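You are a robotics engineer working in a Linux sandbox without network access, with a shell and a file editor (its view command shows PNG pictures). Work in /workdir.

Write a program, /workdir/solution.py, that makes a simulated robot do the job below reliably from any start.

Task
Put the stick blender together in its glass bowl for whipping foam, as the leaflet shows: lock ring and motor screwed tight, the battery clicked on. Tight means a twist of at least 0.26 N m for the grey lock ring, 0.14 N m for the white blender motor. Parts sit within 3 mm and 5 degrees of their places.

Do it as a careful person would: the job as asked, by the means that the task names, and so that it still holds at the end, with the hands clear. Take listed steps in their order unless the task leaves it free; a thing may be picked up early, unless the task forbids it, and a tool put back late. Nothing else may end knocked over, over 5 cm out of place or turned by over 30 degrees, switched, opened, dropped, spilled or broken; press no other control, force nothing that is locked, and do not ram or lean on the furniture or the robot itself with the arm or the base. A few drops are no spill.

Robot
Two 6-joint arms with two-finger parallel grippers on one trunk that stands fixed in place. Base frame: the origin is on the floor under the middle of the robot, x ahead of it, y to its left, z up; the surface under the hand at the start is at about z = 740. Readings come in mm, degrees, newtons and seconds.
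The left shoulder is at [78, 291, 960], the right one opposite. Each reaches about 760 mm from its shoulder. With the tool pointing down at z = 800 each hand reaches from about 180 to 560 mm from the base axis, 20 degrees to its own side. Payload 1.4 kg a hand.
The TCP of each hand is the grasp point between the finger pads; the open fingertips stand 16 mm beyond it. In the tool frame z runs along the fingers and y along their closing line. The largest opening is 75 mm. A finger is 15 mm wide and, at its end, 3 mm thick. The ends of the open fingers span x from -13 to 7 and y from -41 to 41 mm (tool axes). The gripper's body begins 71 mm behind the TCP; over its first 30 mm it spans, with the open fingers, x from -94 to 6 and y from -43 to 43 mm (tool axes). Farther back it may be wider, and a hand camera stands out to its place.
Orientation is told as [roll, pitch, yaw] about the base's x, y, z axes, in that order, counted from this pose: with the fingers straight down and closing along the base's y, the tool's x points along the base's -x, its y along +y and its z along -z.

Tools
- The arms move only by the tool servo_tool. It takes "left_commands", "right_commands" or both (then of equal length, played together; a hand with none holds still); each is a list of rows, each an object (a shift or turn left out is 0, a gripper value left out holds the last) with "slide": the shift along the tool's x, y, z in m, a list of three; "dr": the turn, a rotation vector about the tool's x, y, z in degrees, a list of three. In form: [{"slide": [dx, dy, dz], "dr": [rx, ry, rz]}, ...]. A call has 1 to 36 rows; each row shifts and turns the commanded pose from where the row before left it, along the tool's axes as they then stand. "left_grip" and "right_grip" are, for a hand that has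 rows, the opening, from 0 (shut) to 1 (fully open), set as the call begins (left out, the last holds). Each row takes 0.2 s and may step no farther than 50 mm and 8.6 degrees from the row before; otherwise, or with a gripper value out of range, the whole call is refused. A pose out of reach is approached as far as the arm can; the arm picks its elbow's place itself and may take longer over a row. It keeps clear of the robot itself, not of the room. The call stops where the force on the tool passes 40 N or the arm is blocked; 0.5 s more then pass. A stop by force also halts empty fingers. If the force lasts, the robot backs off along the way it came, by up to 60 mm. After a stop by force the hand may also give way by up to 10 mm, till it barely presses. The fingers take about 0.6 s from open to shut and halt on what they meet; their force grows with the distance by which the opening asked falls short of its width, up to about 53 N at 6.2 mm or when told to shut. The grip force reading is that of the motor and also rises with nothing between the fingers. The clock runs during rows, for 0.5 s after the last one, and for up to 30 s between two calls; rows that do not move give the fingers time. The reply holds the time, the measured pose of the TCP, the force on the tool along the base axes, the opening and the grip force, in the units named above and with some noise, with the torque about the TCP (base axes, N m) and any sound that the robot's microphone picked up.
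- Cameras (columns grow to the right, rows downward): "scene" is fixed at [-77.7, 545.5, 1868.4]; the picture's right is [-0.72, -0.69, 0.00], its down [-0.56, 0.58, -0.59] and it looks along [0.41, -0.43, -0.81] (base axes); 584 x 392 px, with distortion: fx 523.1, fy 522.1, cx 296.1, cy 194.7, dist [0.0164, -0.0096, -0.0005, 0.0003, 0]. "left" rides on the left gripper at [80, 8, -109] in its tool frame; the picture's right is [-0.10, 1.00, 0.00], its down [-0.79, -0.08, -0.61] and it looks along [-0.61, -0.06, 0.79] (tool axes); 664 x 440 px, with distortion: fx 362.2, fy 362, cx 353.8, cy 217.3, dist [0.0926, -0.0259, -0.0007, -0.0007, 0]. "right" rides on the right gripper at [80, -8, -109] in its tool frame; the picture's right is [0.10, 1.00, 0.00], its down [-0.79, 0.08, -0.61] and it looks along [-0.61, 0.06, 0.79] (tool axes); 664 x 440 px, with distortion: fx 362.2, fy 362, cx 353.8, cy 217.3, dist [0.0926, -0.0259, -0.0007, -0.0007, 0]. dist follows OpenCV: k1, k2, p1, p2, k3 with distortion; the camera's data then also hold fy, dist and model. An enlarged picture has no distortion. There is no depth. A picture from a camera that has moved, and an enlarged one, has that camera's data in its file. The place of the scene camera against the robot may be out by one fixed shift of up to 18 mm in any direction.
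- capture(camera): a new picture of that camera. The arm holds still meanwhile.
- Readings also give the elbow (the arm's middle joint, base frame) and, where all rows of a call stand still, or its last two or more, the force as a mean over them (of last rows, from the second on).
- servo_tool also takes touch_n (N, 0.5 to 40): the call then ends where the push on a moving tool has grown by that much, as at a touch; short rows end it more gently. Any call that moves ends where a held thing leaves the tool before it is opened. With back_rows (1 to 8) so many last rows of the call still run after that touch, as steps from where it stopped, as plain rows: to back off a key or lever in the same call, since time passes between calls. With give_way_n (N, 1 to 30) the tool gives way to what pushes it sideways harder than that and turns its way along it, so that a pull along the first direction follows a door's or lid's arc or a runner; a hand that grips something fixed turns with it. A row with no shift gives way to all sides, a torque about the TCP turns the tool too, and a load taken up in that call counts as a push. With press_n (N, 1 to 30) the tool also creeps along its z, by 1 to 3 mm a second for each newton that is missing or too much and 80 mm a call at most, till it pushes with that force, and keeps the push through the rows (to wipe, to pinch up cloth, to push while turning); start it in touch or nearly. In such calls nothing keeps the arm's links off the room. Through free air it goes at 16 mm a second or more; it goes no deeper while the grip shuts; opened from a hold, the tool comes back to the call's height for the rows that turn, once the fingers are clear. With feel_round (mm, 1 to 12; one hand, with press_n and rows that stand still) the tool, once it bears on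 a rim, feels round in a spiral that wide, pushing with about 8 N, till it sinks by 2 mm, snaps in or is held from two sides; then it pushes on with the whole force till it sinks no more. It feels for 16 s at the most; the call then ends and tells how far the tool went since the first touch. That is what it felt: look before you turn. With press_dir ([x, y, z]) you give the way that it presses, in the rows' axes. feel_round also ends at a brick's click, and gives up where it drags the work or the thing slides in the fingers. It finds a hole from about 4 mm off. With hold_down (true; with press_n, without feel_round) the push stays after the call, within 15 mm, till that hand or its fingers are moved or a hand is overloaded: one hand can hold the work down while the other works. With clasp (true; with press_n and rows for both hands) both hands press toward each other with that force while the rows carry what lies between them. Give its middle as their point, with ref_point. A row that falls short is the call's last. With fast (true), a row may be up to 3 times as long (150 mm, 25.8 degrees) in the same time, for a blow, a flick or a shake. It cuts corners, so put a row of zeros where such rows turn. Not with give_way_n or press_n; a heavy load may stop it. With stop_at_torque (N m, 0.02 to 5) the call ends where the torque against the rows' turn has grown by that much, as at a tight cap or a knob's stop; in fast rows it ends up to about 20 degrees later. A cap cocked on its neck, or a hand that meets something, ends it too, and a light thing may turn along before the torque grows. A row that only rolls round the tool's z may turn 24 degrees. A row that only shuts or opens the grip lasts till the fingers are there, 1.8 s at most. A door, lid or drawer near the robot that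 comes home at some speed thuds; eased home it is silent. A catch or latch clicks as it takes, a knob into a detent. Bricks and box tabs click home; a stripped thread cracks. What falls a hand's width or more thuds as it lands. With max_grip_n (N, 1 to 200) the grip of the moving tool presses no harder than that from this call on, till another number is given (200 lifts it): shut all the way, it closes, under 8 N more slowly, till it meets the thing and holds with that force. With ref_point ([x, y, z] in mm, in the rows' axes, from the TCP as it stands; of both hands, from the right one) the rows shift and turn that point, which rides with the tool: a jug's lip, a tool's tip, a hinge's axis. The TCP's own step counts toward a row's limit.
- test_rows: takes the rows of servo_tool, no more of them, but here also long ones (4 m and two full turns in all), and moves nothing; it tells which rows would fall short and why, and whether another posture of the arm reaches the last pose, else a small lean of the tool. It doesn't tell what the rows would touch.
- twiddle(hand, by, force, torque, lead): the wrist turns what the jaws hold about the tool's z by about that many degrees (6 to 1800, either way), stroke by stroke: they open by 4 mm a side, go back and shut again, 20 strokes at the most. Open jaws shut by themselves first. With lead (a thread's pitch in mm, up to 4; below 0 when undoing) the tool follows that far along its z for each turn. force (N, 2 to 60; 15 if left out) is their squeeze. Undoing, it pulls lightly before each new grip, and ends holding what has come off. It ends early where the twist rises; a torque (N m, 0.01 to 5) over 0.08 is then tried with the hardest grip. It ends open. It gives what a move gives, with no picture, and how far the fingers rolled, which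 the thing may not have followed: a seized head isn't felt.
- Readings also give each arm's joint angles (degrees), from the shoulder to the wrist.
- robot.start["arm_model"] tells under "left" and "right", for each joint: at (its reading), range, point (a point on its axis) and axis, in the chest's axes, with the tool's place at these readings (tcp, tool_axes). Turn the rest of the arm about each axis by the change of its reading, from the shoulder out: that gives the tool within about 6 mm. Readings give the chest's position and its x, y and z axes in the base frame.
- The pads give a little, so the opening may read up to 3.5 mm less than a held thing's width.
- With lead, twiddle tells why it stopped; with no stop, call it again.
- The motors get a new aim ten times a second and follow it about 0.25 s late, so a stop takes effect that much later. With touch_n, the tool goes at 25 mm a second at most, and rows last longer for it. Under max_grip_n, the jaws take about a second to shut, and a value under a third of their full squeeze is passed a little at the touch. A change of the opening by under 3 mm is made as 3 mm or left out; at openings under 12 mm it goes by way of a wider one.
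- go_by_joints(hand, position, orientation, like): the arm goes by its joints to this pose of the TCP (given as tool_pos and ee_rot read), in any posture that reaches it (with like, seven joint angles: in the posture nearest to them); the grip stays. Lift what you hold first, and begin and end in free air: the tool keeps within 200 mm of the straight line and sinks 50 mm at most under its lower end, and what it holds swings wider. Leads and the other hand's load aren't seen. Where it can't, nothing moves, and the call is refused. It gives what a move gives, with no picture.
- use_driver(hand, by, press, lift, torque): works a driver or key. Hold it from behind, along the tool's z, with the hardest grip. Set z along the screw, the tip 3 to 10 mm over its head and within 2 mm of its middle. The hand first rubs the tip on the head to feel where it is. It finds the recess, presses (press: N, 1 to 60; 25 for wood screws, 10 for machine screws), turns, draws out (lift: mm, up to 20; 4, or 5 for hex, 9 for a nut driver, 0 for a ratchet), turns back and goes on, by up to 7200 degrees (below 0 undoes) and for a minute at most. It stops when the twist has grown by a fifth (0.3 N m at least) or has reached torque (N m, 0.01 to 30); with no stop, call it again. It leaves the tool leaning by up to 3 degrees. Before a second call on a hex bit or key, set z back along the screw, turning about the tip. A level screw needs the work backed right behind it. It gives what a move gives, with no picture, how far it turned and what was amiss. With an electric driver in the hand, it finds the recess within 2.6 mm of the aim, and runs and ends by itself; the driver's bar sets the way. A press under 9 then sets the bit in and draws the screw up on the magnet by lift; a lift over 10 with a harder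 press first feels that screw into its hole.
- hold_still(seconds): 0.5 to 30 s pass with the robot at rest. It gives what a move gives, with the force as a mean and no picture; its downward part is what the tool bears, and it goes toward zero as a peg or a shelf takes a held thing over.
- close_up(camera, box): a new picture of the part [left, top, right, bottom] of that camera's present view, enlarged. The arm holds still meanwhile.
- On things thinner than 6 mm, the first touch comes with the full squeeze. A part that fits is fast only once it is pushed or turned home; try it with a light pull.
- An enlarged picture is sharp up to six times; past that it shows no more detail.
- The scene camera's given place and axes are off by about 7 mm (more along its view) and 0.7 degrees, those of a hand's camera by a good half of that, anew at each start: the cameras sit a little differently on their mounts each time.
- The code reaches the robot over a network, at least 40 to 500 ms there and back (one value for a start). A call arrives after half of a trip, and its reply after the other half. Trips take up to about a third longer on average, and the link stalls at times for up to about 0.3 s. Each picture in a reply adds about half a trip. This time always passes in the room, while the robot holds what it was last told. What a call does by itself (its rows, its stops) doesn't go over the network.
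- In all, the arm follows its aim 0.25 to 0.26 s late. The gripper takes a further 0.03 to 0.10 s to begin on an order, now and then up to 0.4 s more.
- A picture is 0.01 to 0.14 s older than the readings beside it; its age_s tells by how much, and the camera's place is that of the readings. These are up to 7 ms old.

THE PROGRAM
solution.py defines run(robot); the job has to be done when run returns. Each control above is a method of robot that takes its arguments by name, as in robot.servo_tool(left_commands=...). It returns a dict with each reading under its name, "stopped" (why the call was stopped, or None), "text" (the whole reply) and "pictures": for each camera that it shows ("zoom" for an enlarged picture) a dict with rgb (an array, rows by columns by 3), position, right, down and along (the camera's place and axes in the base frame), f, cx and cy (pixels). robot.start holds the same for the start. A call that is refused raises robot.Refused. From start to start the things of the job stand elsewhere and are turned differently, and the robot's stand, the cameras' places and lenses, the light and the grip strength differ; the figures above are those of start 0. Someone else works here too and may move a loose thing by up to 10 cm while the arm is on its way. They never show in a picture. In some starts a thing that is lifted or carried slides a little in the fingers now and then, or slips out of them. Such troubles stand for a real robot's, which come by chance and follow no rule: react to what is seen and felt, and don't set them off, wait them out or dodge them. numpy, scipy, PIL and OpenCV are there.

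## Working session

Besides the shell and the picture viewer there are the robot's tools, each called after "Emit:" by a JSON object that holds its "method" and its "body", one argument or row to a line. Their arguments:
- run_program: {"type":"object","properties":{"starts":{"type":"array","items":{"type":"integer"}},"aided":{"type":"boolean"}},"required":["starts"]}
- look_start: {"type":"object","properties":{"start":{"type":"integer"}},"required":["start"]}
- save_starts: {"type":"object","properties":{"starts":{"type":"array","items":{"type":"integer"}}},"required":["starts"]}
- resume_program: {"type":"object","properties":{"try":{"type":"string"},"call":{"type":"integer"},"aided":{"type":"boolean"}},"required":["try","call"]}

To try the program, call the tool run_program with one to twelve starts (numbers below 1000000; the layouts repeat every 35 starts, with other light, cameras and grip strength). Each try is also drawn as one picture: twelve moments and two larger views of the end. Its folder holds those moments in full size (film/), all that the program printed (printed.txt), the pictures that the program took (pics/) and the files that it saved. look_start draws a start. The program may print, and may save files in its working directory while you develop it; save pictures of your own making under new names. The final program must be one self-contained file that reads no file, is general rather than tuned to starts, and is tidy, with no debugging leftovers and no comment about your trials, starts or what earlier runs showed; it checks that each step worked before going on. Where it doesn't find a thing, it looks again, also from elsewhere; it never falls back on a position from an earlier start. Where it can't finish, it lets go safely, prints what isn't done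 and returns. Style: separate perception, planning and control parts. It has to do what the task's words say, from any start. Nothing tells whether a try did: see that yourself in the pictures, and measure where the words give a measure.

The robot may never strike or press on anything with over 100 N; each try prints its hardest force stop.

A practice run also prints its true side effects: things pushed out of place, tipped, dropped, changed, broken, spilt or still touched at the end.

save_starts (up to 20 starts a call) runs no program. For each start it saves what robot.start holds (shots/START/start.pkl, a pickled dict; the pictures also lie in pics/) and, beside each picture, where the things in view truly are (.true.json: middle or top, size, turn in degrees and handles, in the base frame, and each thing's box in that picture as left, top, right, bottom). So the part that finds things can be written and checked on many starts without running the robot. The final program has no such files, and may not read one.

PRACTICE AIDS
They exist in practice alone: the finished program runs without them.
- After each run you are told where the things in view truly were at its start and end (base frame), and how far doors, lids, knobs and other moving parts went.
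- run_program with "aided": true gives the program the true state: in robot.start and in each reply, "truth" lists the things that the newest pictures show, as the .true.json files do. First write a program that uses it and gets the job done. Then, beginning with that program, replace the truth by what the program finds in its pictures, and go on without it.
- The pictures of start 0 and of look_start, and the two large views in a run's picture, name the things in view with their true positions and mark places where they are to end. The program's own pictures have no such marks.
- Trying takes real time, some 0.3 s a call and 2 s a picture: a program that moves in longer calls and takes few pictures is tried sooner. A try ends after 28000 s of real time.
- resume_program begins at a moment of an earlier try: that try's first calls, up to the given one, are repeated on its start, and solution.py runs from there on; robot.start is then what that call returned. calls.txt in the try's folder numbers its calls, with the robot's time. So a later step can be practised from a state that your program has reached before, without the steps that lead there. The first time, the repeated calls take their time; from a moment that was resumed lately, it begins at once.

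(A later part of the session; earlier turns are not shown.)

```bash
cd /workdir && cat src/30* src/40*
```

```text
# ======================================================================================
# Perception: pictures and the fit of a shape's edges to them
# ======================================================================================

class Picture:
    """An undistorted picture with its camera. pose is the best guess of where that stood."""

    DIRECTIONS = 8

    def __init__(self, data):
        left, _, right = np.linalg.svd(np.array([data[k] for k in ("right", "down", "along")]).T)
        self.pose = self.read_pose = Pose(data["position"], left @ right)
        self.focal = np.array([data["f"], data.get("fy", data["f"])])
        self.centre = np.array([data["cx"], data["cy"]])
        rgb = np.ascontiguousarray(data["rgb"], np.uint8)
        self.size = np.array(rgb.shape[1::-1])
        inside = np.ones(rgb.shape[:2], np.uint8)
        if data.get("dist") is not None:
            lens = np.diag([*self.focal, 1.0])
            lens[:2, 2] = self.centre
            maps = cv2.initUndistortRectifyMap(lens, np.array(data["dist"], float), None, lens,
                                               rgb.shape[1::-1], cv2.CV_32FC1)
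            inside = cv2.remap(inside, *maps, cv2.INTER_NEAREST)
            rgb = cv2.remap(rgb, *maps, cv2.INTER_CUBIC, borderMode=cv2.BORDER_REPLICATE)
        self.inside = cv2.erode(inside, np.ones((7, 7)), borderValue=0)
        self.tone = cv2.GaussianBlur(np.log(rgb.astype(np.float32) + 30), (0, 0), 0.8)
        self.slopes = [cv2.Scharr(self.tone, -1, *order) / 32 for order in ((1, 0), (0, 1))]
        self.grain = max(0.008, 2.5 * float(np.median(norm(self.slopes[0][::3, ::3]))))
        self.hands = []

    def project(self, points):
        local = (points - self.pose.p) @ self.pose.R
        return local[..., :2] / np.maximum(local[..., 2:], 1) * self.focal + self.centre

    def rays(self, pixels):
        flat = (pixels - self.centre) / self.focal
        return unit(np.concatenate([flat, np.ones_like(flat[..., :1])], axis=-1)) @ self.pose.R.T

    def mm_per_pixel(self, point):
        return max((point - self.pose.p) @ self.pose.axis, 50) / self.focal[0]

    @staticmethod
    def sample(image, pixels):
        grid = pixels.astype(np.float32).reshape(len(pixels), -1, 2)
        values = cv2.remap(image, grid, None, cv2.INTER_LINEAR)
        return values.reshape(pixels.shape[:-1] + image.shape[2:])

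    def behind_hands(self, points, margin):
        hidden = np.zeros(len(points), bool)
        for tool, opening in self.hands:
            local = tool.inv()
            hidden |= hand_hides(local @ points, local @ self.pose.p, opening, margin)
        return hidden

    def shows(self, points, blockers=()):
        """Which points lie in the picture, behind neither a hand nor one of the blockers."""
        seen = (self.sample(self.inside, self.project(points)) > 0) & ~self.behind_hands(points, 1.0)
        for shape, pose in blockers:
            local = pose.inv()
            seen &= ~shape.hides(local @ points, local @ self.pose.p)
        return seen

    def unblocked(self):
        """Mask of the pixels that show the room and not a hand."""
        columns, rows = np.meshgrid(*(np.arange(1.5, n, 4) for n in self.size))
        far = self.pose.p + 1000 * self.rays(np.column_stack([columns.ravel(), rows.ravel()]))
        free = ~self.behind_hands(far, 2.0).reshape(rows.shape)
        return self.inside * cv2.resize(free.astype(np.uint8), tuple(self.size))

    def colours(self):
        """A mask for each colour class; brightness is judged against the green board's."""
        red, green, blue = np.moveaxis(self.tone, 2, 0)
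        teal = (green - red > 0.16) & (blue - red > 0.6 * (green - red))
        board = (green - red > 0.09) & (green - blue > 0.09) & ~teal
        board &= 2 * green - red - blue > 0.28
        level = np.median(green[board] if board.mean() > 0.02 else green - 0.2)
        plain = ~teal & ~board
        return {"teal": teal, "green": board, "plain": plain,
                "dark": plain & (green < level - 0.05), "light": plain & (green > level - 0.15)}

    def edge_strength(self, slope_x, slope_y, normal):
        """The slope across an edge with that normal, and how surely it is such an edge (0 to 1)."""
        across = np.sum((slope_x * normal[..., :1] + slope_y * normal[..., 1:]) ** 2, axis=-1)
        along = np.sum(slope_x**2 + slope_y**2, axis=-1) - across
        return np.sqrt(across), across / (across + 5 * along + self.grain**2)

    def edge_maps(self):
        """For each direction of the normal, how surely a sharp edge lies within two pixels."""
        sharp = [slope - cv2.GaussianBlur(slope, (0, 0), 2.0) for slope in self.slopes]
        maps = []
        for angle in np.arange(self.DIRECTIONS) * np.pi / self.DIRECTIONS:
            normal = np.array([np.cos(angle), np.sin(angle)], np.float32)
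            slope, sure = self.edge_strength(*sharp, normal)
            ridge = slope >= 0.8 * cv2.dilate(slope, np.ones((5, 5)))
            maps.append(cv2.GaussianBlur(cv2.dilate(sure * ridge, np.ones((5, 5))), (0, 0), 1.0))
        return np.array(maps)

    def normals(self, points, tangents):
        """Pixels of edge points, the edges' normals there, and pixels moved along them per mm."""
        pixels = self.project(points)
        normals = unit(self.project(points + 0.1 * tangents) - pixels)[:, ::-1] * [-1, 1]
        local = (points - self.pose.p) @ self.pose.R
        scaled = normals * self.focal
        inward = -np.sum(scaled * local[:, :2], axis=1) / local[:, 2]
        return pixels, normals, np.column_stack([scaled, inward]) / local[:, 2:] @ self.pose.R.T

    def edges_near(self, pixels, normals, reach, count=5):
        """Offsets along each normal of the clearest edges within reach, and their strengths."""
        reach = max(int(reach), count)
        steps = np.arange(-reach - 3, reach + 4)
        lines = pixels[:, None] + steps[:, None] * normals[:, None]
        sideways = normals[:, None, ::-1] * [1, -1]
        slopes = [sum(self.sample(image, lines + shift * sideways) for shift in (-2, 0, 2)) / 3
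                  for image in self.slopes]
        slope, sure = self.edge_strength(*slopes, normals[:, None].astype(np.float32))
        before, here, after = slope[:, 2:-4], slope[:, 3:-3], slope[:, 4:-2]
        peak = (here >= before) & (here > after) & (self.sample(self.inside, lines)[:, 3:-3] > 0)
        crisp = 1 - np.minimum(slope[:, :-6], slope[:, 6:]) / (here + 1e-9)
        strength = peak * sure[:, 3:-3] * np.clip(2.5 * crisp, 0, 1)
        fine = 0.5 * peak * (before - after) / np.minimum(before - 2 * here + after, -1e-9)
        offsets = steps[3:-3] + fine
        best = np.argsort(strength * (abs(offsets) / reach - 4), axis=1)[:, :count]
        return np.take_along_axis(offsets, best, 1), np.take_along_axis(strength, best, 1)

    def green_ends(self, pixels, normals, reach):
        """Like edges_near, for the places where the board's green ends for good."""
        steps = np.arange(-int(reach), int(reach) + 1)
        lines = pixels[:, None] + steps[:, None] * normals[:, None]
        free = self.unblocked()
        mask = cv2.morphologyEx(self.colours()["green"] * free, cv2.MORPH_OPEN, np.ones((5, 5)))
        green = (self.sample(mask, lines) > 0) & (self.rays(lines)[..., 2] < -0.4)
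        ends = np.column_stack([steps[green.argmax(axis=1)], -steps[green[:, ::-1].argmax(axis=1)]])
        beyond = pixels[:, None] + (ends + [-5, 5])[..., None] * normals[:, None]
        sure = self.sample(free, beyond) * (abs(ends) < reach - 2) * green.any(axis=1)[:, None]
        return ends[:, 1:] + 0.5, sure[:, 1:].astype(float)


@dataclass
class Fit:
    """A shape's pose as measured, its covariance, and the share of its outline that was found."""
    pose: Pose
    twist: np.ndarray
    covariance: np.ndarray
    score: float
    seen: float


class EdgeFitter:
    """Finds the pose of a shape near a guess by drawing its outline onto the pictures' edges.

    Many starting poses from the guess's covariance are refined side by side, and the one that
    explains most of the outline wins.
    """

    POINTS = 260
    STARTS = 96

    def __init__(self, pictures, shape, blockers=(), finder=Picture.edges_near):
        self.pictures, self.shape, self.blockers, self.finder = pictures, shape, blockers, finder
        self.random = np.random.default_rng(0)

    def fit(self, guess, covariance, scales=(1.0, 0.4, 0.12)):
        stiffness = np.linalg.inv(covariance)
        root = np.linalg.cholesky(covariance)
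        twist = np.zeros(6)
        for scale in scales:
            found = self._gather(guess.nudged(twist), root * scale)
            if found is None:
                return None
            motion, offsets, strength, seen = found
            starts = self.random.normal(size=(self.STARTS, 6)) @ root.T * scale
            starts *= np.linspace(0, 1, self.STARTS)[:, None] ** 0.5 * 1.4
            width = max(1.5, 0.4 * scale * np.median(norm(motion @ root)))
            steps, weights, targets = self._refine(found, starts, twist, stiffness, width)
            doubt = np.einsum("ki,ij,kj->k", twist + steps, stiffness, twist + steps)
            best = np.argmax(weights.mean(axis=1) - 0.004 * doubt)
            base, twist = twist, twist + steps[best]
        weighted = motion.T * weights[best]
        noise = np.linalg.inv(weighted @ motion + 1e-3 * stiffness)
        measured = noise @ (weighted @ (targets[best] + motion @ base))
        pose = guess.nudged(twist)
        return Fit(pose, measured, noise + self._model_error(pose), weights[best].mean(), seen)

    def _model_error(self, pose):
        """What the shape's own imprecision adds: a wrong size looks like a wrong distance."""
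        middle = pose @ self.shape.middle
        relative = self.shape.blur / self.shape.radius
        sight = (middle - self.pictures[0].pose.p) * relative
        error = spread(self.shape.blur, relative / RAD)
        error[:3, :3] += np.outer(sight, sight)
        arm = lever(pose.p - middle)
        return arm @ error @ arm.T

    def _gather(self, pose, root):
        """For outline points in view: pixels moved per twist, and the edges near them."""
        rows, total, shown = [], 0, 0
        for picture in self.pictures:
            step = 3 * picture.mm_per_pixel(pose @ self.shape.middle)
            points, tangents = self.shape.outline(pose.inv() @ picture.pose.p, step)
            points, tangents = pose @ points, tangents @ pose.R.T
            index = np.flatnonzero(picture.shows(points, self.blockers))
            total, shown = total + len(points), shown + len(index)
            if len(index) < 12:
                continue
            count = min(len(index), max(60, self.POINTS // len(self.pictures)))
            index = index[np.linspace(0, len(index) - 1, count).astype(int)]
            pixels, normals, push = picture.normals(points[index], tangents[index])
            motion = np.hstack([push, np.cross(points[index] - pose.p, push) * RAD])
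            reach = min(250, 3 + 2.5 * np.percentile(norm(motion @ root), 90))
            offsets, strength = self.finder(picture, pixels, normals, reach)
            slack = np.hypot(1.0, 1.5 * self.shape.blur * norm(push))[:, None]
            rows.append((motion / slack, offsets / slack, strength))
        return (*(np.vstack(column) for column in zip(*rows)), shown / total) if rows else None

    @staticmethod
    def _refine(found, steps, twist, stiffness, width):
        """Robust least squares from every start at once, with a narrowing tolerance."""
        motion, offsets, strength, _ = found
        products = (motion[:, :, None] * motion[:, None, :]).reshape(-1, 36)
        rows = np.arange(len(motion))
        for tolerance in [*np.geomspace(width, 1.2, 6), 1.2, 1.2]:
            miss = (offsets - (steps @ motion.T)[..., None]) / tolerance
            fits = strength / (1 + 0.5 * miss * miss) ** 2
            choice = fits.argmax(axis=2)
            weights = np.take_along_axis(fits, choice[..., None], 2)[..., 0]
            targets = offsets[rows, choice]
            pull = 2 * tolerance**2 * stiffness
            steps = np.linalg.solve((weights @ products).reshape(-1, 6, 6) + pull,
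                                    ((weights * targets) @ motion - pull @ twist)[..., None])[..., 0]
        return steps, weights, targets


class TableSearch:
    """Looks for a shape at every place on the table, in several overview pictures at once."""

    CELL, STEP, POINTS = 100, 5, 40

    def __init__(self, pictures, support):
        self.pictures, self.support = pictures, support
        self.layers = [(p.edge_maps(), p.colours(), p.unblocked()) for p in pictures]

    def candidates(self, shape, rests, area, count):
        """The best poses, well apart, within area (two opposite corners).

        rests lists the ways to rest as (rotation, height of the middle over its support).
        """
        ticks = np.arange(-self.CELL / 2, self.CELL / 2, self.STEP)
        grid = np.array(list(itertools.product(ticks, ticks, [0.0])))
        found = []
        for cell in itertools.product(*(np.arange(low + self.CELL / 2, high + self.CELL / 2,
                                                  self.CELL) for low, high in zip(*area))):
            places = grid + [*cell, 0]
            places[:, 2] = self.support(places)
            views = self._best_views(places)
            for rotation, height in rests if views else []:
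                pose = Pose(places.mean(axis=0) + UP * height - rotation @ shape.middle, rotation)
                shifts = places - places.mean(axis=0)
                scores = self.scores(shape, pose, shifts, views)
                for _ in range(2):
                    best = scores.argmax()
                    found.append((scores[best], pose.shifted(shifts[best])))
                    scores[norm(shifts - shifts[best]) < 20] = 0
        chosen = []
        for _, pose in sorted(found, key=lambda item: -item[0]):
            if len(chosen) < count and all(norm(pose.p - other.p) > 14
                                           or angle_between(pose.axis, other.axis) > 25
                                           for other in chosen):
                chosen.append(pose)
        return chosen

    def _best_views(self, places, count=4):
        merit = [Picture.sample(free, picture.project(places)).mean()
                 / norm(places[0] - picture.pose.p)
                 for picture, (_, _, free) in zip(self.pictures, self.layers)]
        return [i for i in np.argsort(merit)[::-1][:count] if merit[i] > 0]

    def _pixel_index(self, picture, points, shifts):
        """Flat pixel index of each point (columns) under each shift (rows)."""
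        local = ((points - picture.pose.p) @ picture.pose.R).T.astype(np.float32)
        moved = (shifts @ picture.pose.R).T.astype(np.float32)
        x, y, z = local[:, None, :] + moved[:, :, None]
        z = np.maximum(z, 1)
        column, row = (np.clip(v / z * float(f) + float(c + 0.5), 0, int(n) - 1).astype(np.int32)
                       for v, f, c, n in zip((x, y), picture.focal, picture.centre, picture.size))
        return row * int(picture.size[0]) + column

    def scores(self, shape, pose, shifts, views):
        """How well edges and colour agree with the shape at a pose, for each of many shifts."""
        agreed, counted = 0.0, self.POINTS / 2
        for view in views:
            picture, (edges, _, free) = self.pictures[view], self.layers[view]
            points, tangents = shape.outline(pose.inv() @ picture.pose.p, shape.radius / 4)
            pick = np.linspace(0, len(points) - 1, self.POINTS).astype(int)
            points, tangents = pose @ points[pick], tangents[pick] @ pose.R.T
            normals = picture.normals(points, tangents)[1]
            direction = np.rint(heading(normals.T) / 180 * len(edges)).astype(int) % len(edges)
            index = self._pixel_index(picture, points, shifts)
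            seen = free.take(index)
            agreed = agreed + np.sum(edges.take(index + direction * free.size) * seen, axis=1)
            counted = counted + seen.sum(axis=1)
        return agreed / counted * self.colour_match(shape, pose, shifts, views)

    def colour_match(self, shape, pose, shifts, views):
        if shape.colour is None:
            return np.ones(len(shifts))
        agreed, counted = 0.0, 1.0
        for view in views:
            picture, (_, colours, free) = self.pictures[view], self.layers[view]
            skin = shape.skin[::4]
            skin = skin[~shape.hides(skin, pose.inv() @ picture.pose.p)]
            index = self._pixel_index(picture, pose @ skin, shifts)
            seen = free.take(index)
            agreed = agreed + np.sum(colours[shape.colour].take(index) * seen, axis=1)
            counted = counted + seen.sum(axis=1)
        return np.minimum(0.1 + 1.2 * agreed / counted, 1)

    def verify(self, shape, pose, lean, blockers):
        """Fits a candidate closely, letting it lean that far; the score includes its colour."""
        middle = pose @ shape.middle
        views = self._best_views(np.vstack([middle, pose @ shape.skin[::8]]))
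        arm = lever(pose.p - middle)
        fitter = EdgeFitter([self.pictures[i] for i in views], shape, blockers)
        fit = fitter.fit(pose, arm @ spread([4, 4, 2.5], lean) @ arm.T, (1.0, 0.3))
        if fit:
            fit.score *= self.colour_match(shape, fit.pose, np.zeros((1, 3)), views)[0]
            fit.score *= min(1.0, fit.seen * len(views))
        return fit


# ======================================================================================
# Perception: the estimate of where the hands and the things truly are
# ======================================================================================

class Filter:
    """A Kalman filter whose state is made of named blocks."""

    def __init__(self):
        self.mean, self.covariance, self.blocks = np.zeros(0), np.zeros((0, 0)), {}

    def __getitem__(self, key):
        return self.mean[self.blocks[key]]

    def reset(self, key, covariance, mean=0.0):
        """Adds a block, or forgets all that was known about it."""
        if key not in self.blocks:
            self.blocks[key] = slice(len(self.mean), len(self.mean) + len(covariance))
            self.mean = np.pad(self.mean, (0, len(covariance)))
            self.covariance = np.pad(self.covariance, (0, len(covariance)))
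        self.fade(key, 0.0, covariance)
        self[key][:] = mean

    def fade(self, key, keep, noise):
        block = self.blocks[key]
        self.mean[block] *= keep
        self.covariance[block, :] *= keep
        self.covariance[:, block] *= keep
        self.covariance[block, block] += noise

    def rows(self, terms):
        """A measurement's matrix, from its dependence on some blocks."""
        matrix = np.zeros((len(terms[0][1]), len(self.mean)))
        for key, part in terms:
            matrix[:, self.blocks[key]] += part
        return matrix

    def predicted(self, rows):
        return rows @ self.covariance @ rows.T

    def surprise(self, rows, innovation, noise):
        return innovation @ np.linalg.solve(self.predicted(rows) + noise, innovation)

    def update(self, rows, innovation, noise):
        gain = np.linalg.solve(self.predicted(rows) + noise, rows @ self.covariance).T
        self.mean += gain @ innovation
        self.covariance -= gain @ rows @ self.covariance
        self.covariance = (self.covariance + self.covariance.T) / 2


@dataclass
class Thing:
    """A thing with its pose, which is in the holder's tool frame while a hand holds it."""
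    shape: object
    pose: Pose
    holder: str = None


class World:
    """What is known of the arms' errors, the cameras' mounts and the things' poses."""

    PLAY = spread(1.1, 0.25)
    LEAST_SCORE = 0.3

    def __init__(self, start):
        self.filter, self.things = Filter(), {}
        self.reading, self.opening, self.mount, self.lens = {}, {}, {}, {}
        for side in SIDES:
            self.reading[side] = read_pose(start, side)
            self.opening[side] = start[f"{side}_gripper_width"]
            self.lens[side] = Picture(start["pictures"][side])
            self.mount[side] = self.reading[side].inv() @ self.lens[side].read_pose
            self.filter.reset((side, "arm"), np.diag(ERROR_DEVIATION**2), ERROR_MEAN)
            self.filter.reset((side, "play"), self.PLAY)
            self.filter.reset((side, "mount"), spread(4.0, 0.3))

    # ---- the hands

    def note_reading(self, side, reading):
        """Takes a new reading; the farther the arm went, the less its last play still holds."""
        moved = self.reading[side].twist_to(reading)
        keep = np.exp(-max(0.0, norm(moved[:3]) / 80 + norm(moved[3:]) / 25 - 0.008))
        self.filter.fade((side, "play"), keep, (1 - keep**2) * self.PLAY)
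        self.reading[side] = reading

    def note_reply(self, reply):
        for side in SIDES:
            self.note_reading(side, read_pose(reply, side))
            self.opening[side] = reply[f"{side}_gripper_width"]

    def _arm_error(self, side, reading):
        return error_basis(side, inverse(side, reading)) @ self.filter[side, "arm"]

    def tool(self, side, reading=None):
        """The true pose of a tool: now, or at some other reading."""
        if reading is not None:
            return reading.nudged(self._arm_error(side, reading))
        reading = self.reading[side]
        return reading.nudged(self._arm_error(side, reading) + self.filter[side, "play"])

    def reading_for(self, side, tool):
        """The reading at which a tool truly has that pose."""
        reading = tool
        for _ in range(2):
            reading = tool.nudged(-self._arm_error(side, reading))
        return reading

    def camera(self, side, tool):
        return tool @ self.mount[side].nudged(self.filter[side, "mount"])

    def _tool_terms(self, side, point, sign):
        """How a point that rides with a tool depends on the filter's state."""
        arm = sign * lever(point - self.tool(side).p)
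        basis = error_basis(side, inverse(side, self.reading[side]))
        return [((side, "arm"), arm @ basis), ((side, "play"), arm)]

    def _mount_terms(self, side, point):
        tool = self.tool(side)
        return [((side, "mount"), -lever(point - self.camera(side, tool).p) @ reframe(tool.R))]

    def place_camera(self, side, picture):
        """Gives a picture that was just taken the present estimate of its camera and the hands."""
        picture.pose = self.camera(side, self.tool(side))
        picture.hands = [(self.tool(s), self.opening[s]) for s in SIDES]

    # ---- the things

    def pose(self, name):
        thing = self.things[name]
        return self.tool(thing.holder) @ thing.pose if thing.holder else thing.pose

    def middle(self, name):
        return self.pose(name) @ self.things[name].shape.middle

    def held_by(self, side):
        return next((name for name, thing in self.things.items() if thing.holder == side), None)

    def solids(self, without=()):
        return [(SHAPES[name], self.pose(name)) for name in self.things
                if name in SHAPES and name not in without]

    def put(self, name, pose, covariance, holder=None):
        """Sets a thing's pose in the room anew, with a covariance about its middle."""
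        shape = SHAPES[name] if name in SHAPES else Board()
        pose = self.tool(holder).inv() @ pose if holder else pose
        self.things[name] = Thing(shape, pose, holder)
        self.filter.reset(name, np.zeros((6, 6)))
        self.loosen(name, covariance)

    def forget(self, name):
        self.things.pop(name, None)

    def loosen(self, name, covariance):
        """Allows for a thing's having moved by that much about its middle."""
        thing = self.things[name]
        arm = lever(-thing.pose.R @ thing.shape.middle)
        self.filter.fade(name, 1.0, arm @ covariance @ arm.T)

    def board_distance(self, points):
        """Level distance of points from the board's edge, negative over the board."""
        beyond = abs((self.pose("board").inv() @ points)[..., :2]) - BOARD_HALF
        return norm(np.maximum(beyond, 0)) + np.minimum(beyond.max(axis=-1), 0)

    def support(self, points):
        """The height of the table or board under points."""
        return self.pose("board").p[2] - BOARD_THICKNESS * (self.board_distance(points) > 0)

    # ---- measurements

    def _update(self, rows, innovation, noise):
        self.filter.update(rows, innovation, noise)
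        for name, thing in self.things.items():
            thing.pose = thing.pose.nudged(self.filter[name])
            self.filter[name][:] = 0

    def note_level(self, name, height):
        """Takes in that a thing stands flat, that high above the board's top."""
        pose, pick = self.pose(name), np.eye(6)[2:5]
        lean = rotvec(swing(pose.axis, UP))
        self._update(self.filter.rows([(name, pick), ("board", -pick)]),
                     np.array([self.pose("board").p[2] + height - pose.p[2], *lean[:2]]),
                     np.diag([0.2, 0.1, 0.1]) ** 2)

    def see_fingers(self, side, picture):
        """Learns how the camera sits on the hand from where it sees the fingers."""
        self.place_camera(side, picture)
        picture.hands = []
        tool = self.tool(side)
        edges = np.vstack([on_finger(FINGER_EDGES, sign, self.opening[side]) for sign in (1, -1)])
        rows = self.filter.rows(self._mount_terms(side, tool.p))
        fit = EdgeFitter([picture], Wire(edges)).fit(
            tool, 1.5 * self.filter.predicted(rows) + spread(0.5, 0.1))
        if fit is None or fit.score < 0.55:
            return None
        self._update(rows, fit.twist, fit.covariance)
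        return fit

    def see(self, side, picture, name, slack, finder=Picture.edges_near):
        """Measures a thing in a new picture of a hand's camera; None if it isn't found there.

        slack is the covariance by which it may have moved unnoticed.
        """
        self.place_camera(side, picture)
        thing, pose = self.things[name], self.pose(name)
        terms = self._tool_terms(side, pose.p, -1) + self._mount_terms(side, pose.p)
        if thing.holder:
            terms += self._tool_terms(thing.holder, pose.p, 1)
        terms.append((name, reframe(self.tool(thing.holder).R if thing.holder else np.eye(3))))
        rows = self.filter.rows(terms)
        arm = lever(-pose.R @ thing.shape.middle)
        fitter = EdgeFitter([picture], thing.shape, self.solids([name]), finder)
        fit = fitter.fit(pose, 1.5 * self.filter.predicted(rows) + arm @ slack @ arm.T)
        if fit is None or fit.score < self.LEAST_SCORE or fit.seen < 0.12:
            return None
        if self.filter.surprise(rows, fit.twist, fit.covariance) > 25:
            if name == "board":
                return None
            self.loosen(name, slack)
        self._update(rows, fit.twist, fit.covariance)
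        return fit


def read_pose(reply, side):
    turn = Rotation.from_euler("xyz", reply[f"{side}_ee_rot"], degrees=True).as_matrix()
    return Pose(reply[f"{side}_tool_pos"], turn @ POINTING_DOWN)


def resting_ways(shape, fallen):
    """Ways for a shape to rest, as (rotation, height of its middle)."""
    ways = [(np.eye(3), shape.height / 2)]
    if shape.height < 2 * shape.radius < 100:
        ways += [(rot(UP * yaw) @ rot([0, 17, 0]), shape.height / 2 + raised)
                 for yaw in (90, 180, 270) for raised in (-2, 5)]
    if shape.lying:
        tilt, height = shape.lying
        step = 10 if shape.height > 50 else 30
        ways += [(rot(UP * yaw) @ rot([0, tilt, 0]), height) for yaw in range(0, 360, step)]
    if fallen:
        ways.append((rot([0, 180, 0]), shape.height / 2))
    return ways


def find_on_table(world, search, name, area, fallen=False):
    """Searches overview pictures for a thing and enters it in the world; tells if it was found."""
    shape, others = SHAPES[name], world.solids([name])
    fits = []
    for pose in search.candidates(shape, resting_ways(shape, fallen), area, 24):
        skin = pose @ shape.skin
        if len(fits) < 10 and all(np.mean(other.distance(place.inv() @ skin) < 2) < 0.2
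                                  for other, place in others):
            fits.append(search.verify(shape, pose, 1.5 if shape.radius > 50 else 8.0, others))
    best = max(filter(None, fits), key=lambda fit: fit.score, default=None)
    if best is None or best.score < 0.22:
        return None
    world.put(name, best.pose, spread(2.5, 1.5 if shape.radius > 50 else 4.0))
    return best
```

```bash
cd /workdir && cat src/50* src/60*
```

```text
# ======================================================================================
# Planning: clear poses and routes, grasps, viewpoints and free places
# ======================================================================================

class Setback(Exception):
    """A step did not work out; it may be tried again after a fresh look."""


@dataclass(frozen=True)
class Hold:
    """A way to hold a thing.

    tip: height in the thing down to which the fingers reach
    depth: the tool's z at which the pads bear on it
    lean: angle between the fingers and its axis, about the closing line
    radius, slant: for a hold on its wall, where that lies and how it slants
    """
    tip: float
    depth: float
    lean: float
    width: float
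    opening: float
    radius: float = 0.0
    slant: float = 0.0

    def tool(self):
        """The tool's pose in the thing's frame."""
        lean = self.lean * RAD
        height = self.tip + (16 - self.depth) * np.cos(lean) + 6 * abs(np.sin(lean))
        turn = rot([-self.slant, 0, 0]) @ rot([0, -self.lean, 0]) @ POINTING_DOWN
        return Pose([0, self.radius, height], turn) @ Pose([0, 0, -self.depth])


LEANS = (0, 12, 24, 36, 48, 60, -12)
UPRIGHT_HOLDS = {
    "stand": [Hold(10.0, 13, lean, 16.5, 38, 54.5 * sign) for lean in LEANS for sign in (1, -1)],
    "bowl": [Hold(48, 6, lean, 5, 32, 78.8 * sign, 13 * sign) for lean in LEANS for sign in (1, -1)],
    "foot": [Hold(92, 4, lean, 34, 60) for lean in LEANS],
    "lid": [Hold(12.5, 9, lean, 49.8, 72) for lean in LEANS],
    "bush": [Hold(9, 10, lean, 49, 70) for lean in LEANS],
    "ring": [Hold(5, 9, lean, 59, 75) for lean in LEANS[:1]],
    "coupling": [Hold(14, 11, lean, 16, 36) for lean in LEANS],
    "motor": [Hold(72, 4, lean, 47, 70) for lean in LEANS[:1]],
    "battery": [Hold(16, 6, lean, 47, 68) for lean in LEANS],
}
CROSSINGS = (50, 60, 70, 80, 90, -45, -55, -65, -75)
LYING_HOLDS = {
    "foot": [Hold(tip, 4, lean, 34, 56) for lean in CROSSINGS for tip in (90, 75)],
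    "coupling": [Hold(11, 11, lean, 16, 32) for lean in CROSSINGS],
    "motor": [Hold(tip, 2, lean, 48, 70) for lean in CROSSINGS for tip in (45, 30, 65)],
    "battery": [Hold(14, 4, lean, 47, 68) for lean in CROSSINGS],
}


def is_upright(pose):
    return angle_between(pose.axis, UP) < 45


def about_axis(pose, step):
    """The same pose of a round thing, turned about its axis in steps."""
    return [pose @ Pose(R=rot(UP * turn)) for turn in np.arange(0, 360, step)]


class Surroundings:
    """What one hand has to keep clear of, and the poses and routes that do."""

    FLOOR_BONUS = 5.0
    ROOMY = 25.0
    DRAWN_UP = np.array([-5.0, 75.0, 75.0])

    def __init__(self, world, side, without=(), alone=False):
        self.world, self.side = world, side
        self.load = world.things.get(world.held_by(side))
        self.solids = [(shape, pose.inv())
                       for shape, pose in world.solids([*without, world.held_by(side)])]
        other = OTHER[side]
        joints = parked(other) if alone else inverse(other, world.reading[other])
        hand = hand_spheres(world.tool(other, forward(other, joints)[0]), world.opening[other])
        fingers = hand[:-len(HAND_SPHERES):5] + [0, 0, 0, 5]
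        self.other_arm = np.vstack([fingers, hand[-len(HAND_SPHERES):], link_spheres(other, joints)])

    def gap(self, spheres):
        """The least distance of some spheres from anything; the floor may be nearer."""
        points, radii = spheres[:, :3], spheres[:, 3]
        x, _, z = (self.world.pose("board").inv() @ points).T
        floor = np.minimum(z + BOARD_THICKNESS, np.maximum(z, self.world.board_distance(points) - 3))
        leaflet = (BOARD_HALF[0] - x) * 0.87 + z * 0.45
        beam = np.maximum(points[:, 0] - BEAM_FRONT, points[:, 2] - BEAM_TOP) - 10
        arm = (cdist(points, self.other_arm[:, :3]) - self.other_arm[:, 3]).min(axis=1) - 15
        least = (np.min([floor + self.FLOOR_BONUS, leaflet, beam, arm], axis=0) - radii).min()
        for shape, to_local in self.solids:
            local = to_local @ points
            near = norm(local - shape.middle) - radii < np.hypot(shape.radius, shape.height / 2) + least
            if near.any():
                least = min(least, (shape.distance(local[near]) - radii[near]).min())
        return least

    def posture(self, tool):
        return inverse(self.side, self.world.reading_for(self.side, tool))

    def margin(self, tool):
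        """Degrees that the joints have left when the tool truly has that pose."""
        joints = inverse(self.side, tool)
        rough = joint_margin(joints)
        if rough < -12 or rough > 18 and joints[2] > 70:
            return rough
        return joint_margin(self.posture(tool))

    def hand_gap(self, tool, opening, loaded=False):
        spheres = [hand_spheres(tool, opening), link_spheres(self.side, inverse(self.side, tool))]
        if loaded and self.load:
            skin = tool @ self.load.pose @ self.load.shape.skin
            spheres.append(np.column_stack([skin, np.full(len(skin), self.load.shape.radius / 15)]))
        return self.gap(np.vstack(spheres))

    def _lifted(self, joints, height):
        """A posture near this one with the tool at least that high."""
        for share in np.linspace(0, 1, 11):
            drawn = joints.copy()
            drawn[1:4] += share * (self.DRAWN_UP - joints[1:4])
            tool = forward(self.side, drawn)[0]
            lifted = inverse(self.side, tool.shifted(UP * max(0, height - tool.p[2])))
            if joint_margin(lifted) > 3:
                return lifted
        return drawn

    def _detours(self, start, goal):
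        yield []
        lowest = min(forward(self.side, joints)[0].p[2] for joints in (start, goal))
        for height in np.arange(lowest + 40, 1160, 45):
            yield [self._lifted(start, height), self._lifted(goal, height)]
        yield [self._lifted(start, 1000), parked(self.side), self._lifted(goal, 1000)]
        random = np.random.default_rng(0)
        for _ in range(25):
            yield [self._lifted(np.clip(joints + random.normal(size=6) * 8, *(JOINT_RANGE + [4, -4]).T),
                                random.uniform(lowest, 1100)) for joints in (start, goal)]

    def route(self, goal, opening):
        """Postures that lead from the present one to the goal, well clear of everything."""
        def gap(joints):
            tool = self.world.tool(self.side, forward(self.side, joints)[0])
            return self.hand_gap(tool, opening, loaded=True)

        start = inverse(self.side, self.world.reading[self.side])
        first, last = gap(start), gap(goal)
        best, least = None, np.inf
        for tried, detour in enumerate(self._detours(start, goal)):
            corners = [start, *detour, goal]
            checks = np.vstack([joint_line(a, b, 2.0) for a, b in zip(corners, corners[1:])])
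            lack = 0.0
            for joints in checks[:-1]:
                wanted = min(self.ROOMY, first + joint_distance(start, joints),
                             last + joint_distance(joints, goal))
                found = gap(joints)
                lack = max(lack, (wanted - found) / max(wanted, 10))
                if found < min(wanted - 3, 3) or lack > least:
                    break
            else:
                best, least = corners, lack
            if least < 0.15 + 0.03 * tried:
                break
        if best is None:
            raise Setback(f"the {self.side} hand has no clear way")
        return np.vstack([joint_line(a, b, 3.5) for a, b in zip(best, best[1:])])

    def placement(self, held, seat, rise, opening, roll=0.0):
        """The best tool pose that sets a thing, held like that, down on a seat from rise above it.

        Returns its merit and the pose, or None; roll is the wrist's preferred angle.
        """
        options = []
        for turned in about_axis(seat, 10):
            tool = turned @ held.inv()
            margin = min(self.margin(tool), self.margin(tool.shifted(seat.axis * rise)))
            if margin > 4:
                gap = min(self.hand_gap(tool.shifted(seat.axis * up), opening) for up in (0, rise))
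                joints = inverse(self.side, tool)
                if gap > 2:
                    options.append((min(gap, 20) / 2 + min(margin, 15) / 2
                                    - (abs(joints[5] - roll) + abs(joints[4])) / 60, tool))
        return max(options, key=lambda option: option[0], default=None)


def joint_distance(start, goal):
    """How far the hand goes between two postures, as degrees at the shoulder."""
    change = goal - start
    return max(norm(change * [1.1, 1.1, 0.9, 0.5, 0.4, 0.4]), abs(change[1] + change[2]),
               0.45 * np.hypot(change[1:4].sum(), abs(change[[0, 4, 5]]).sum()))


def joint_line(start, goal, step):
    """Postures after start up to goal, no more than a step apart."""
    return np.linspace(start, goal, int(joint_distance(start, goal) / step) + 2)[1:]


def parked(side):
    return inverse(side, facing_out(side, np.array([240.0, 420.0 * SIDES[side], 1010.0]), 8))


@dataclass
class Grasp:
    side: str
    hold: Hold
    tool: Pose
    merit: float

    def backed_off(self, distance):
        return self.tool.shifted(unit(UP - 0.6 * self.tool.axis) * distance)


def plan_grasp(world, name, suits, sides=SIDES, near=None):
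    """The best grasp of a thing, or None.

    suits(room, hold) gives the merit of a hold for what comes next, or None if it won't do.
    near is an earlier grasp from which this one should hardly differ.
    """
    pose, grasps = world.pose(name), []
    holds = UPRIGHT_HOLDS[name] if is_upright(pose) else LYING_HOLDS.get(name, [])
    for side in sides:
        room = Surroundings(world, side, alone=True)
        for hold in [near.hold] if near else holds:
            options = []
            for turned in about_axis(pose, 5 if near else 10):
                grasp = Grasp(side, hold, turned @ hold.tool(), 0.0)
                change = norm(near.tool.twist_to(grasp.tool)[3:]) if near else 0.0
                if change > 25 or grasp.tool.axis[2] > -0.3 or abs(grasp.tool.R[2, 1]) > 0.55:
                    continue
                margin = min(room.margin(grasp.tool), room.margin(grasp.backed_off(45)) + 2)
                if margin < (3 if near else 5):
                    continue
                gap = min(room.hand_gap(grasp.backed_off(d), hold.opening) for d in (0, 12, 28, 45))
                grasp.merit = (2 * min(gap, 6) + min(margin, 15) / 3 - change / 5
                               - 6 * abs(grasp.tool.R[2, 1]) - abs(hold.lean) / 12)
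                if gap > 1.5:
                    options.append(grasp)
            merit = suits(room, hold) if options else None
            if merit is not None:
                grasps.append(max(options, key=lambda grasp: grasp.merit))
                grasps[-1].merit += merit
    return max(grasps, key=lambda grasp: grasp.merit, default=None)


def plan_viewpoint(world, side, point, size):
    """A pose from which this hand's camera sees a point from the side, across the other's view."""
    room, worker = Surroundings(world, side), world.tool(OTHER[side])
    other_sight = unit((point - world.camera(OTHER[side], worker).p) * LEVEL)
    options = []
    for tilt, swerve, roll, distance in itertools.product(
            (25, 40, 55, 70), range(-60, 61, 15), (0, -40, 40, -80, 80), (60, 90, 125, 165)):
        tool = facing_out(side, point, tilt, roll).turned(rot(UP * swerve), point)
        tool = tool @ Pose([0.4 * distance - 35, 0, -distance])
        sight = point - world.camera(side, tool).p
        across = abs(np.cross(other_sight, unit(sight * LEVEL))[2])
        dip = angle_between(sight, UP) - 90
        merit = (2 * across - abs(dip - 25) / 25 - abs(norm(sight) - 2.6 * size) / 100
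                 - abs(roll) / 400 - abs(swerve) / 80)
        options.append((merit, tool))
    for _, tool in sorted(options, key=lambda option: -option[0]):
        if room.margin(tool) > 5 and room.hand_gap(tool, FULL_OPENING) > 25:
            return tool
    return None


def free_room(world, places, without):
    """Level distance of places on the table from the nearest thing."""
    skins = np.vstack([pose @ shape.skin for shape, pose in world.solids(without)])
    return cdist(places[:, :2], skins[:, :2]).min(axis=1)


def table_places(world, xs, ys):
    places = np.array(list(itertools.product(xs, ys, [0.0])))
    places[:, 2] = world.support(places)
    return places


SITE_ROOM = 128.0


def choose_site(world):
    """A place for the stand over which both hands can point straight down."""
    places = table_places(world, range(255, 380, 5), range(-150, 151, 5))
    left, right = (norm((places - SHOULDER[side])[:, :2]) for side in SIDES)
    cost = (np.maximum(left - 440, 0) + np.maximum(right - 375, 0)) / 10
    cost += norm(places[:, :2] - [295, -40]) / 200 + np.maximum(72 - world.board_distance(places), 0)
    for name in SHAPES.keys() - {"stand"}:
        room = free_room(world, places, SHAPES.keys() - {name})
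        cost += (room < SITE_ROOM) * (0.3 if name == "motor" else 1.0) + 10 / np.maximum(room, SITE_ROOM)
    return places[cost.argmin()]


def parking_places(world, side, name, site):
    """Free places out of the way where that hand may stand a thing up, the best first."""
    places = table_places(world, range(240, 560, 20), range(-520, 421, 20))
    room = np.minimum(free_room(world, places, [name]), norm((places - site)[:, :2]) - SITE_ROOM)
    usable = (room > SHAPES[name].radius + 25) & (
        abs(world.board_distance(places)) > SHAPES[name].radius + 12)
    cost = norm(places[:, :2] - [330, 400 * SIDES[side]]) / 4 - np.minimum(room, 130)
    chosen = []
    for place in places[usable][cost[usable].argsort()]:
        if len(chosen) < 8 and all(norm(place - other) > 70 for other in chosen):
            chosen.append(place)
    return [Pose(place) for place in chosen]


# ======================================================================================
# Control: the hands
# ======================================================================================

class Hand:
    """Moves one arm and takes its pictures, keeping the world's estimate up to date.

    Poses are true poses of the tool. The command runs ahead of the wanted posture by what the
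    joints' friction holds back (lead), what loads bend them (give) and what was left over (trim).
    """

    FRICTION = np.array([0.03, 0.28, 0.1, 0.5, 0.55, 0.55])
    STIFFNESS = np.array([170.0, 170.0, 170.0, 10.0, 10.0, 10.0]) * RAD

    def __init__(self, robot, world, side):
        self.robot, self.world, self.side = robot, world, side
        self.command = world.reading[side]
        self.wanted = inverse(side, self.command)
        self.lead, self.trim, self.wrench = np.zeros(6), np.zeros(6), np.zeros(6)
        self.reply = robot.start

    # ---- readings

    @property
    def tool(self):
        return self.world.tool(self.side)

    @property
    def aim(self):
        """The pose that the tool was last meant to take."""
        reading = self.world.reading[self.side]
        wanted = self.world.tool(self.side, forward(self.side, self.wanted)[0])
        return wanted.nudged(self.world.tool(self.side, reading).twist_to(self.tool))

    @property
    def joints(self):
        return inverse(self.side, self.world.reading[self.side])

    @property
    def opening(self):
        return self.world.opening[self.side]

    @property
    def force(self):
        return np.array(self.reply.get(f"{self.side}_mean force", self.reply[f"{self.side}_ft_force"]))

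    @property
    def moment(self):
        return np.array(self.reply[f"{self.side}_moment"])

    def heard(self, sound):
        return sound in self.reply["text"].lower()

    # ---- rows

    def _play(self, commands, grip=None, **options):
        """Sends commanded poses as rows; tells whether they ran to their end."""
        if grip is not None:
            options[f"{self.side}_grip"] = float(np.clip(grip / FULL_OPENING, 0, 1))
        for first in range(0, len(commands), 36):
            rows = []
            for command in commands[first:first + 36]:
                step = self.command.inv() @ command
                slide, turn = step.p.round(1), rotvec(step.R).round(1)
                self.command = self.command @ Pose(slide, rot(turn))
                rows.append({"slide": (slide / 1000).tolist(), "dr": turn.tolist()})
            self.reply = self.robot.servo_tool(**{f"{self.side}_commands": rows}, **options)
            self.world.note_reply(self.reply)
            if self.reply["stopped"] or self.heard("out of reach"):
                self.command, self.wanted = self.world.reading[self.side], self.joints
                self.lead[:] = 0
                return False
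        return True

    def _give(self, joints, wrench):
        motion = jacobian(self.side, joints)
        return (motion[:3].T @ wrench[:3] / (1000 * RAD) + motion[3:].T @ wrench[3:]) / self.STIFFNESS

    def _bearing(self):
        """The force and moment with which the hand bears what it holds."""
        name = self.world.held_by(self.side)
        if name is None:
            return np.zeros(6)
        force = UP * SHAPES[name].weight
        return np.concatenate([force, np.cross(self.world.middle(name) - self.tool.p, force) / 1000])

    def follow(self, postures, push=None, rest=0, **options):
        """Goes through postures, at their end pushing with a force instead of bearing its load."""
        goal = self._bearing() if push is None else np.concatenate([push, np.zeros(3)])
        commands = [self.command]
        for joints, wrench in zip(postures, np.linspace(self.wrench, goal, len(postures) + 1)[1:]):
            self.lead = np.clip(self.lead + 1.5 * (joints - self.wanted), -self.FRICTION, self.FRICTION)
            self.wanted = joints
            aim = joints + self.lead + self.trim + self._give(joints, wrench)
            aim = np.clip(aim, *(JOINT_RANGE + [1, -1]).T)
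            commands += commands[-1].line_to(forward(self.side, aim)[0], 48, 8.4)
        self.wrench = goal
        done = self._play(commands[1:] + commands[-1:] * rest, **options)
        self._check_load()
        return done

    def _check_load(self):
        name = self.world.held_by(self.side)
        if name and self.opening < 0.4 * UPRIGHT_HOLDS[name][0].width:
            self.world.forget(name)
            raise Setback(f"the {name} slipped out of the hand")

    # ---- moves

    def _posture(self, tool):
        """The posture for a true pose near the present one."""
        play = self.world.tool(self.side, self.world.reading[self.side]).twist_to(self.tool)
        return inverse(self.side, self.world.reading_for(self.side, tool.nudged(-play)))

    def travel(self, goal, grip=None):
        """Goes to a pose, or a posture, round whatever is in the way."""
        room = Surroundings(self.world, self.side)
        joints = room.posture(goal) if isinstance(goal, Pose) else goal
        self.trim[:] = 0
        if not self.follow(room.route(joints, max(self.opening, grip or 0)), rest=1, grip=grip):
            raise Setback(f"the {self.side} hand was stopped on its way")

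    def move(self, tool, step=10.0, **options):
        """Goes straight to a pose."""
        postures = [self._posture(pose) for pose in self.aim.line_to(tool, step, 7.0)]
        return self.follow(postures, **options)

    def settle(self, tool, within, tries=4):
        """Comes down on a pose again and again, trimming the command by what it misses."""
        for _ in range(tries):
            miss = self.tool.twist_to(self.aim)
            motion, change = jacobian(self.side, self.joints), self.wanted - self.joints
            change[3:] *= abs(change[3:]) > 0.7
            change[:3] = np.linalg.solve(motion[:3, :3], miss[:3] - motion[:3, 3:] @ change[3:])
            self.trim += np.clip(change, -2, 2) * np.interp(norm(miss[:3]), [0.5, 3], [0.4, 0.85])
            miss = self.tool.twist_to(tool)
            if norm(miss[:3] * [1, 1, 0.5]) < within and norm(miss[3:]) < 1.5:
                return
            self.peck(tool)

    def peck(self, tool, depth=0.0, **options):
        """Rises a little over a pose and comes down on it, or that far beyond."""
        heights = [4.0, *np.linspace(4.0, -depth, int((4 + depth) / 2.5) + 2)]
        return self.follow([self._posture(tool.shifted(UP * height)) for height in heights], **options)

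    def reach(self, tool, within, step=10.0):
        self.move(tool, step)
        self.settle(tool, within)

    def relax(self):
        """Stops pushing, and stays where it is."""
        self.wanted, self.lead = self.joints, np.zeros(6)
        self.follow([self._posture(self.tool.shifted(UP))], push=np.zeros(3))

    def grip(self, opening, **options):
        self._play([self.command], grip=opening, **options)

    # ---- the camera

    def picture(self, box=None):
        if box is None:
            reply = self.robot.capture(camera=self.side)
        else:
            reply = self.robot.close_up(camera=self.side, box=[float(edge) for edge in box])
        picture = Picture(reply["pictures"][self.side if box is None else "zoom"])
        self.world.place_camera(self.side, picture)
        return picture

    def picture_of(self, points, margin):
        """An enlarged picture of the part of the view that shows those points."""
        lens = self.world.lens[self.side]
        self.world.place_camera(self.side, lens)
        pixels = np.clip(lens.project(points), 0, lens.size)
        low, high = pixels.min(axis=0), pixels.max(axis=0)
        border = 2 * margin / lens.mm_per_pixel(points.mean(axis=0))
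        share = max(((high - low + border) / lens.size).max(), 0.3)
        if share > 0.9:
            return self.picture()
        half = lens.size * share / 2
        middle = np.clip((low + high) / 2, half, lens.size - half)
        return self.picture([*(middle - half), *(middle + half)])
```

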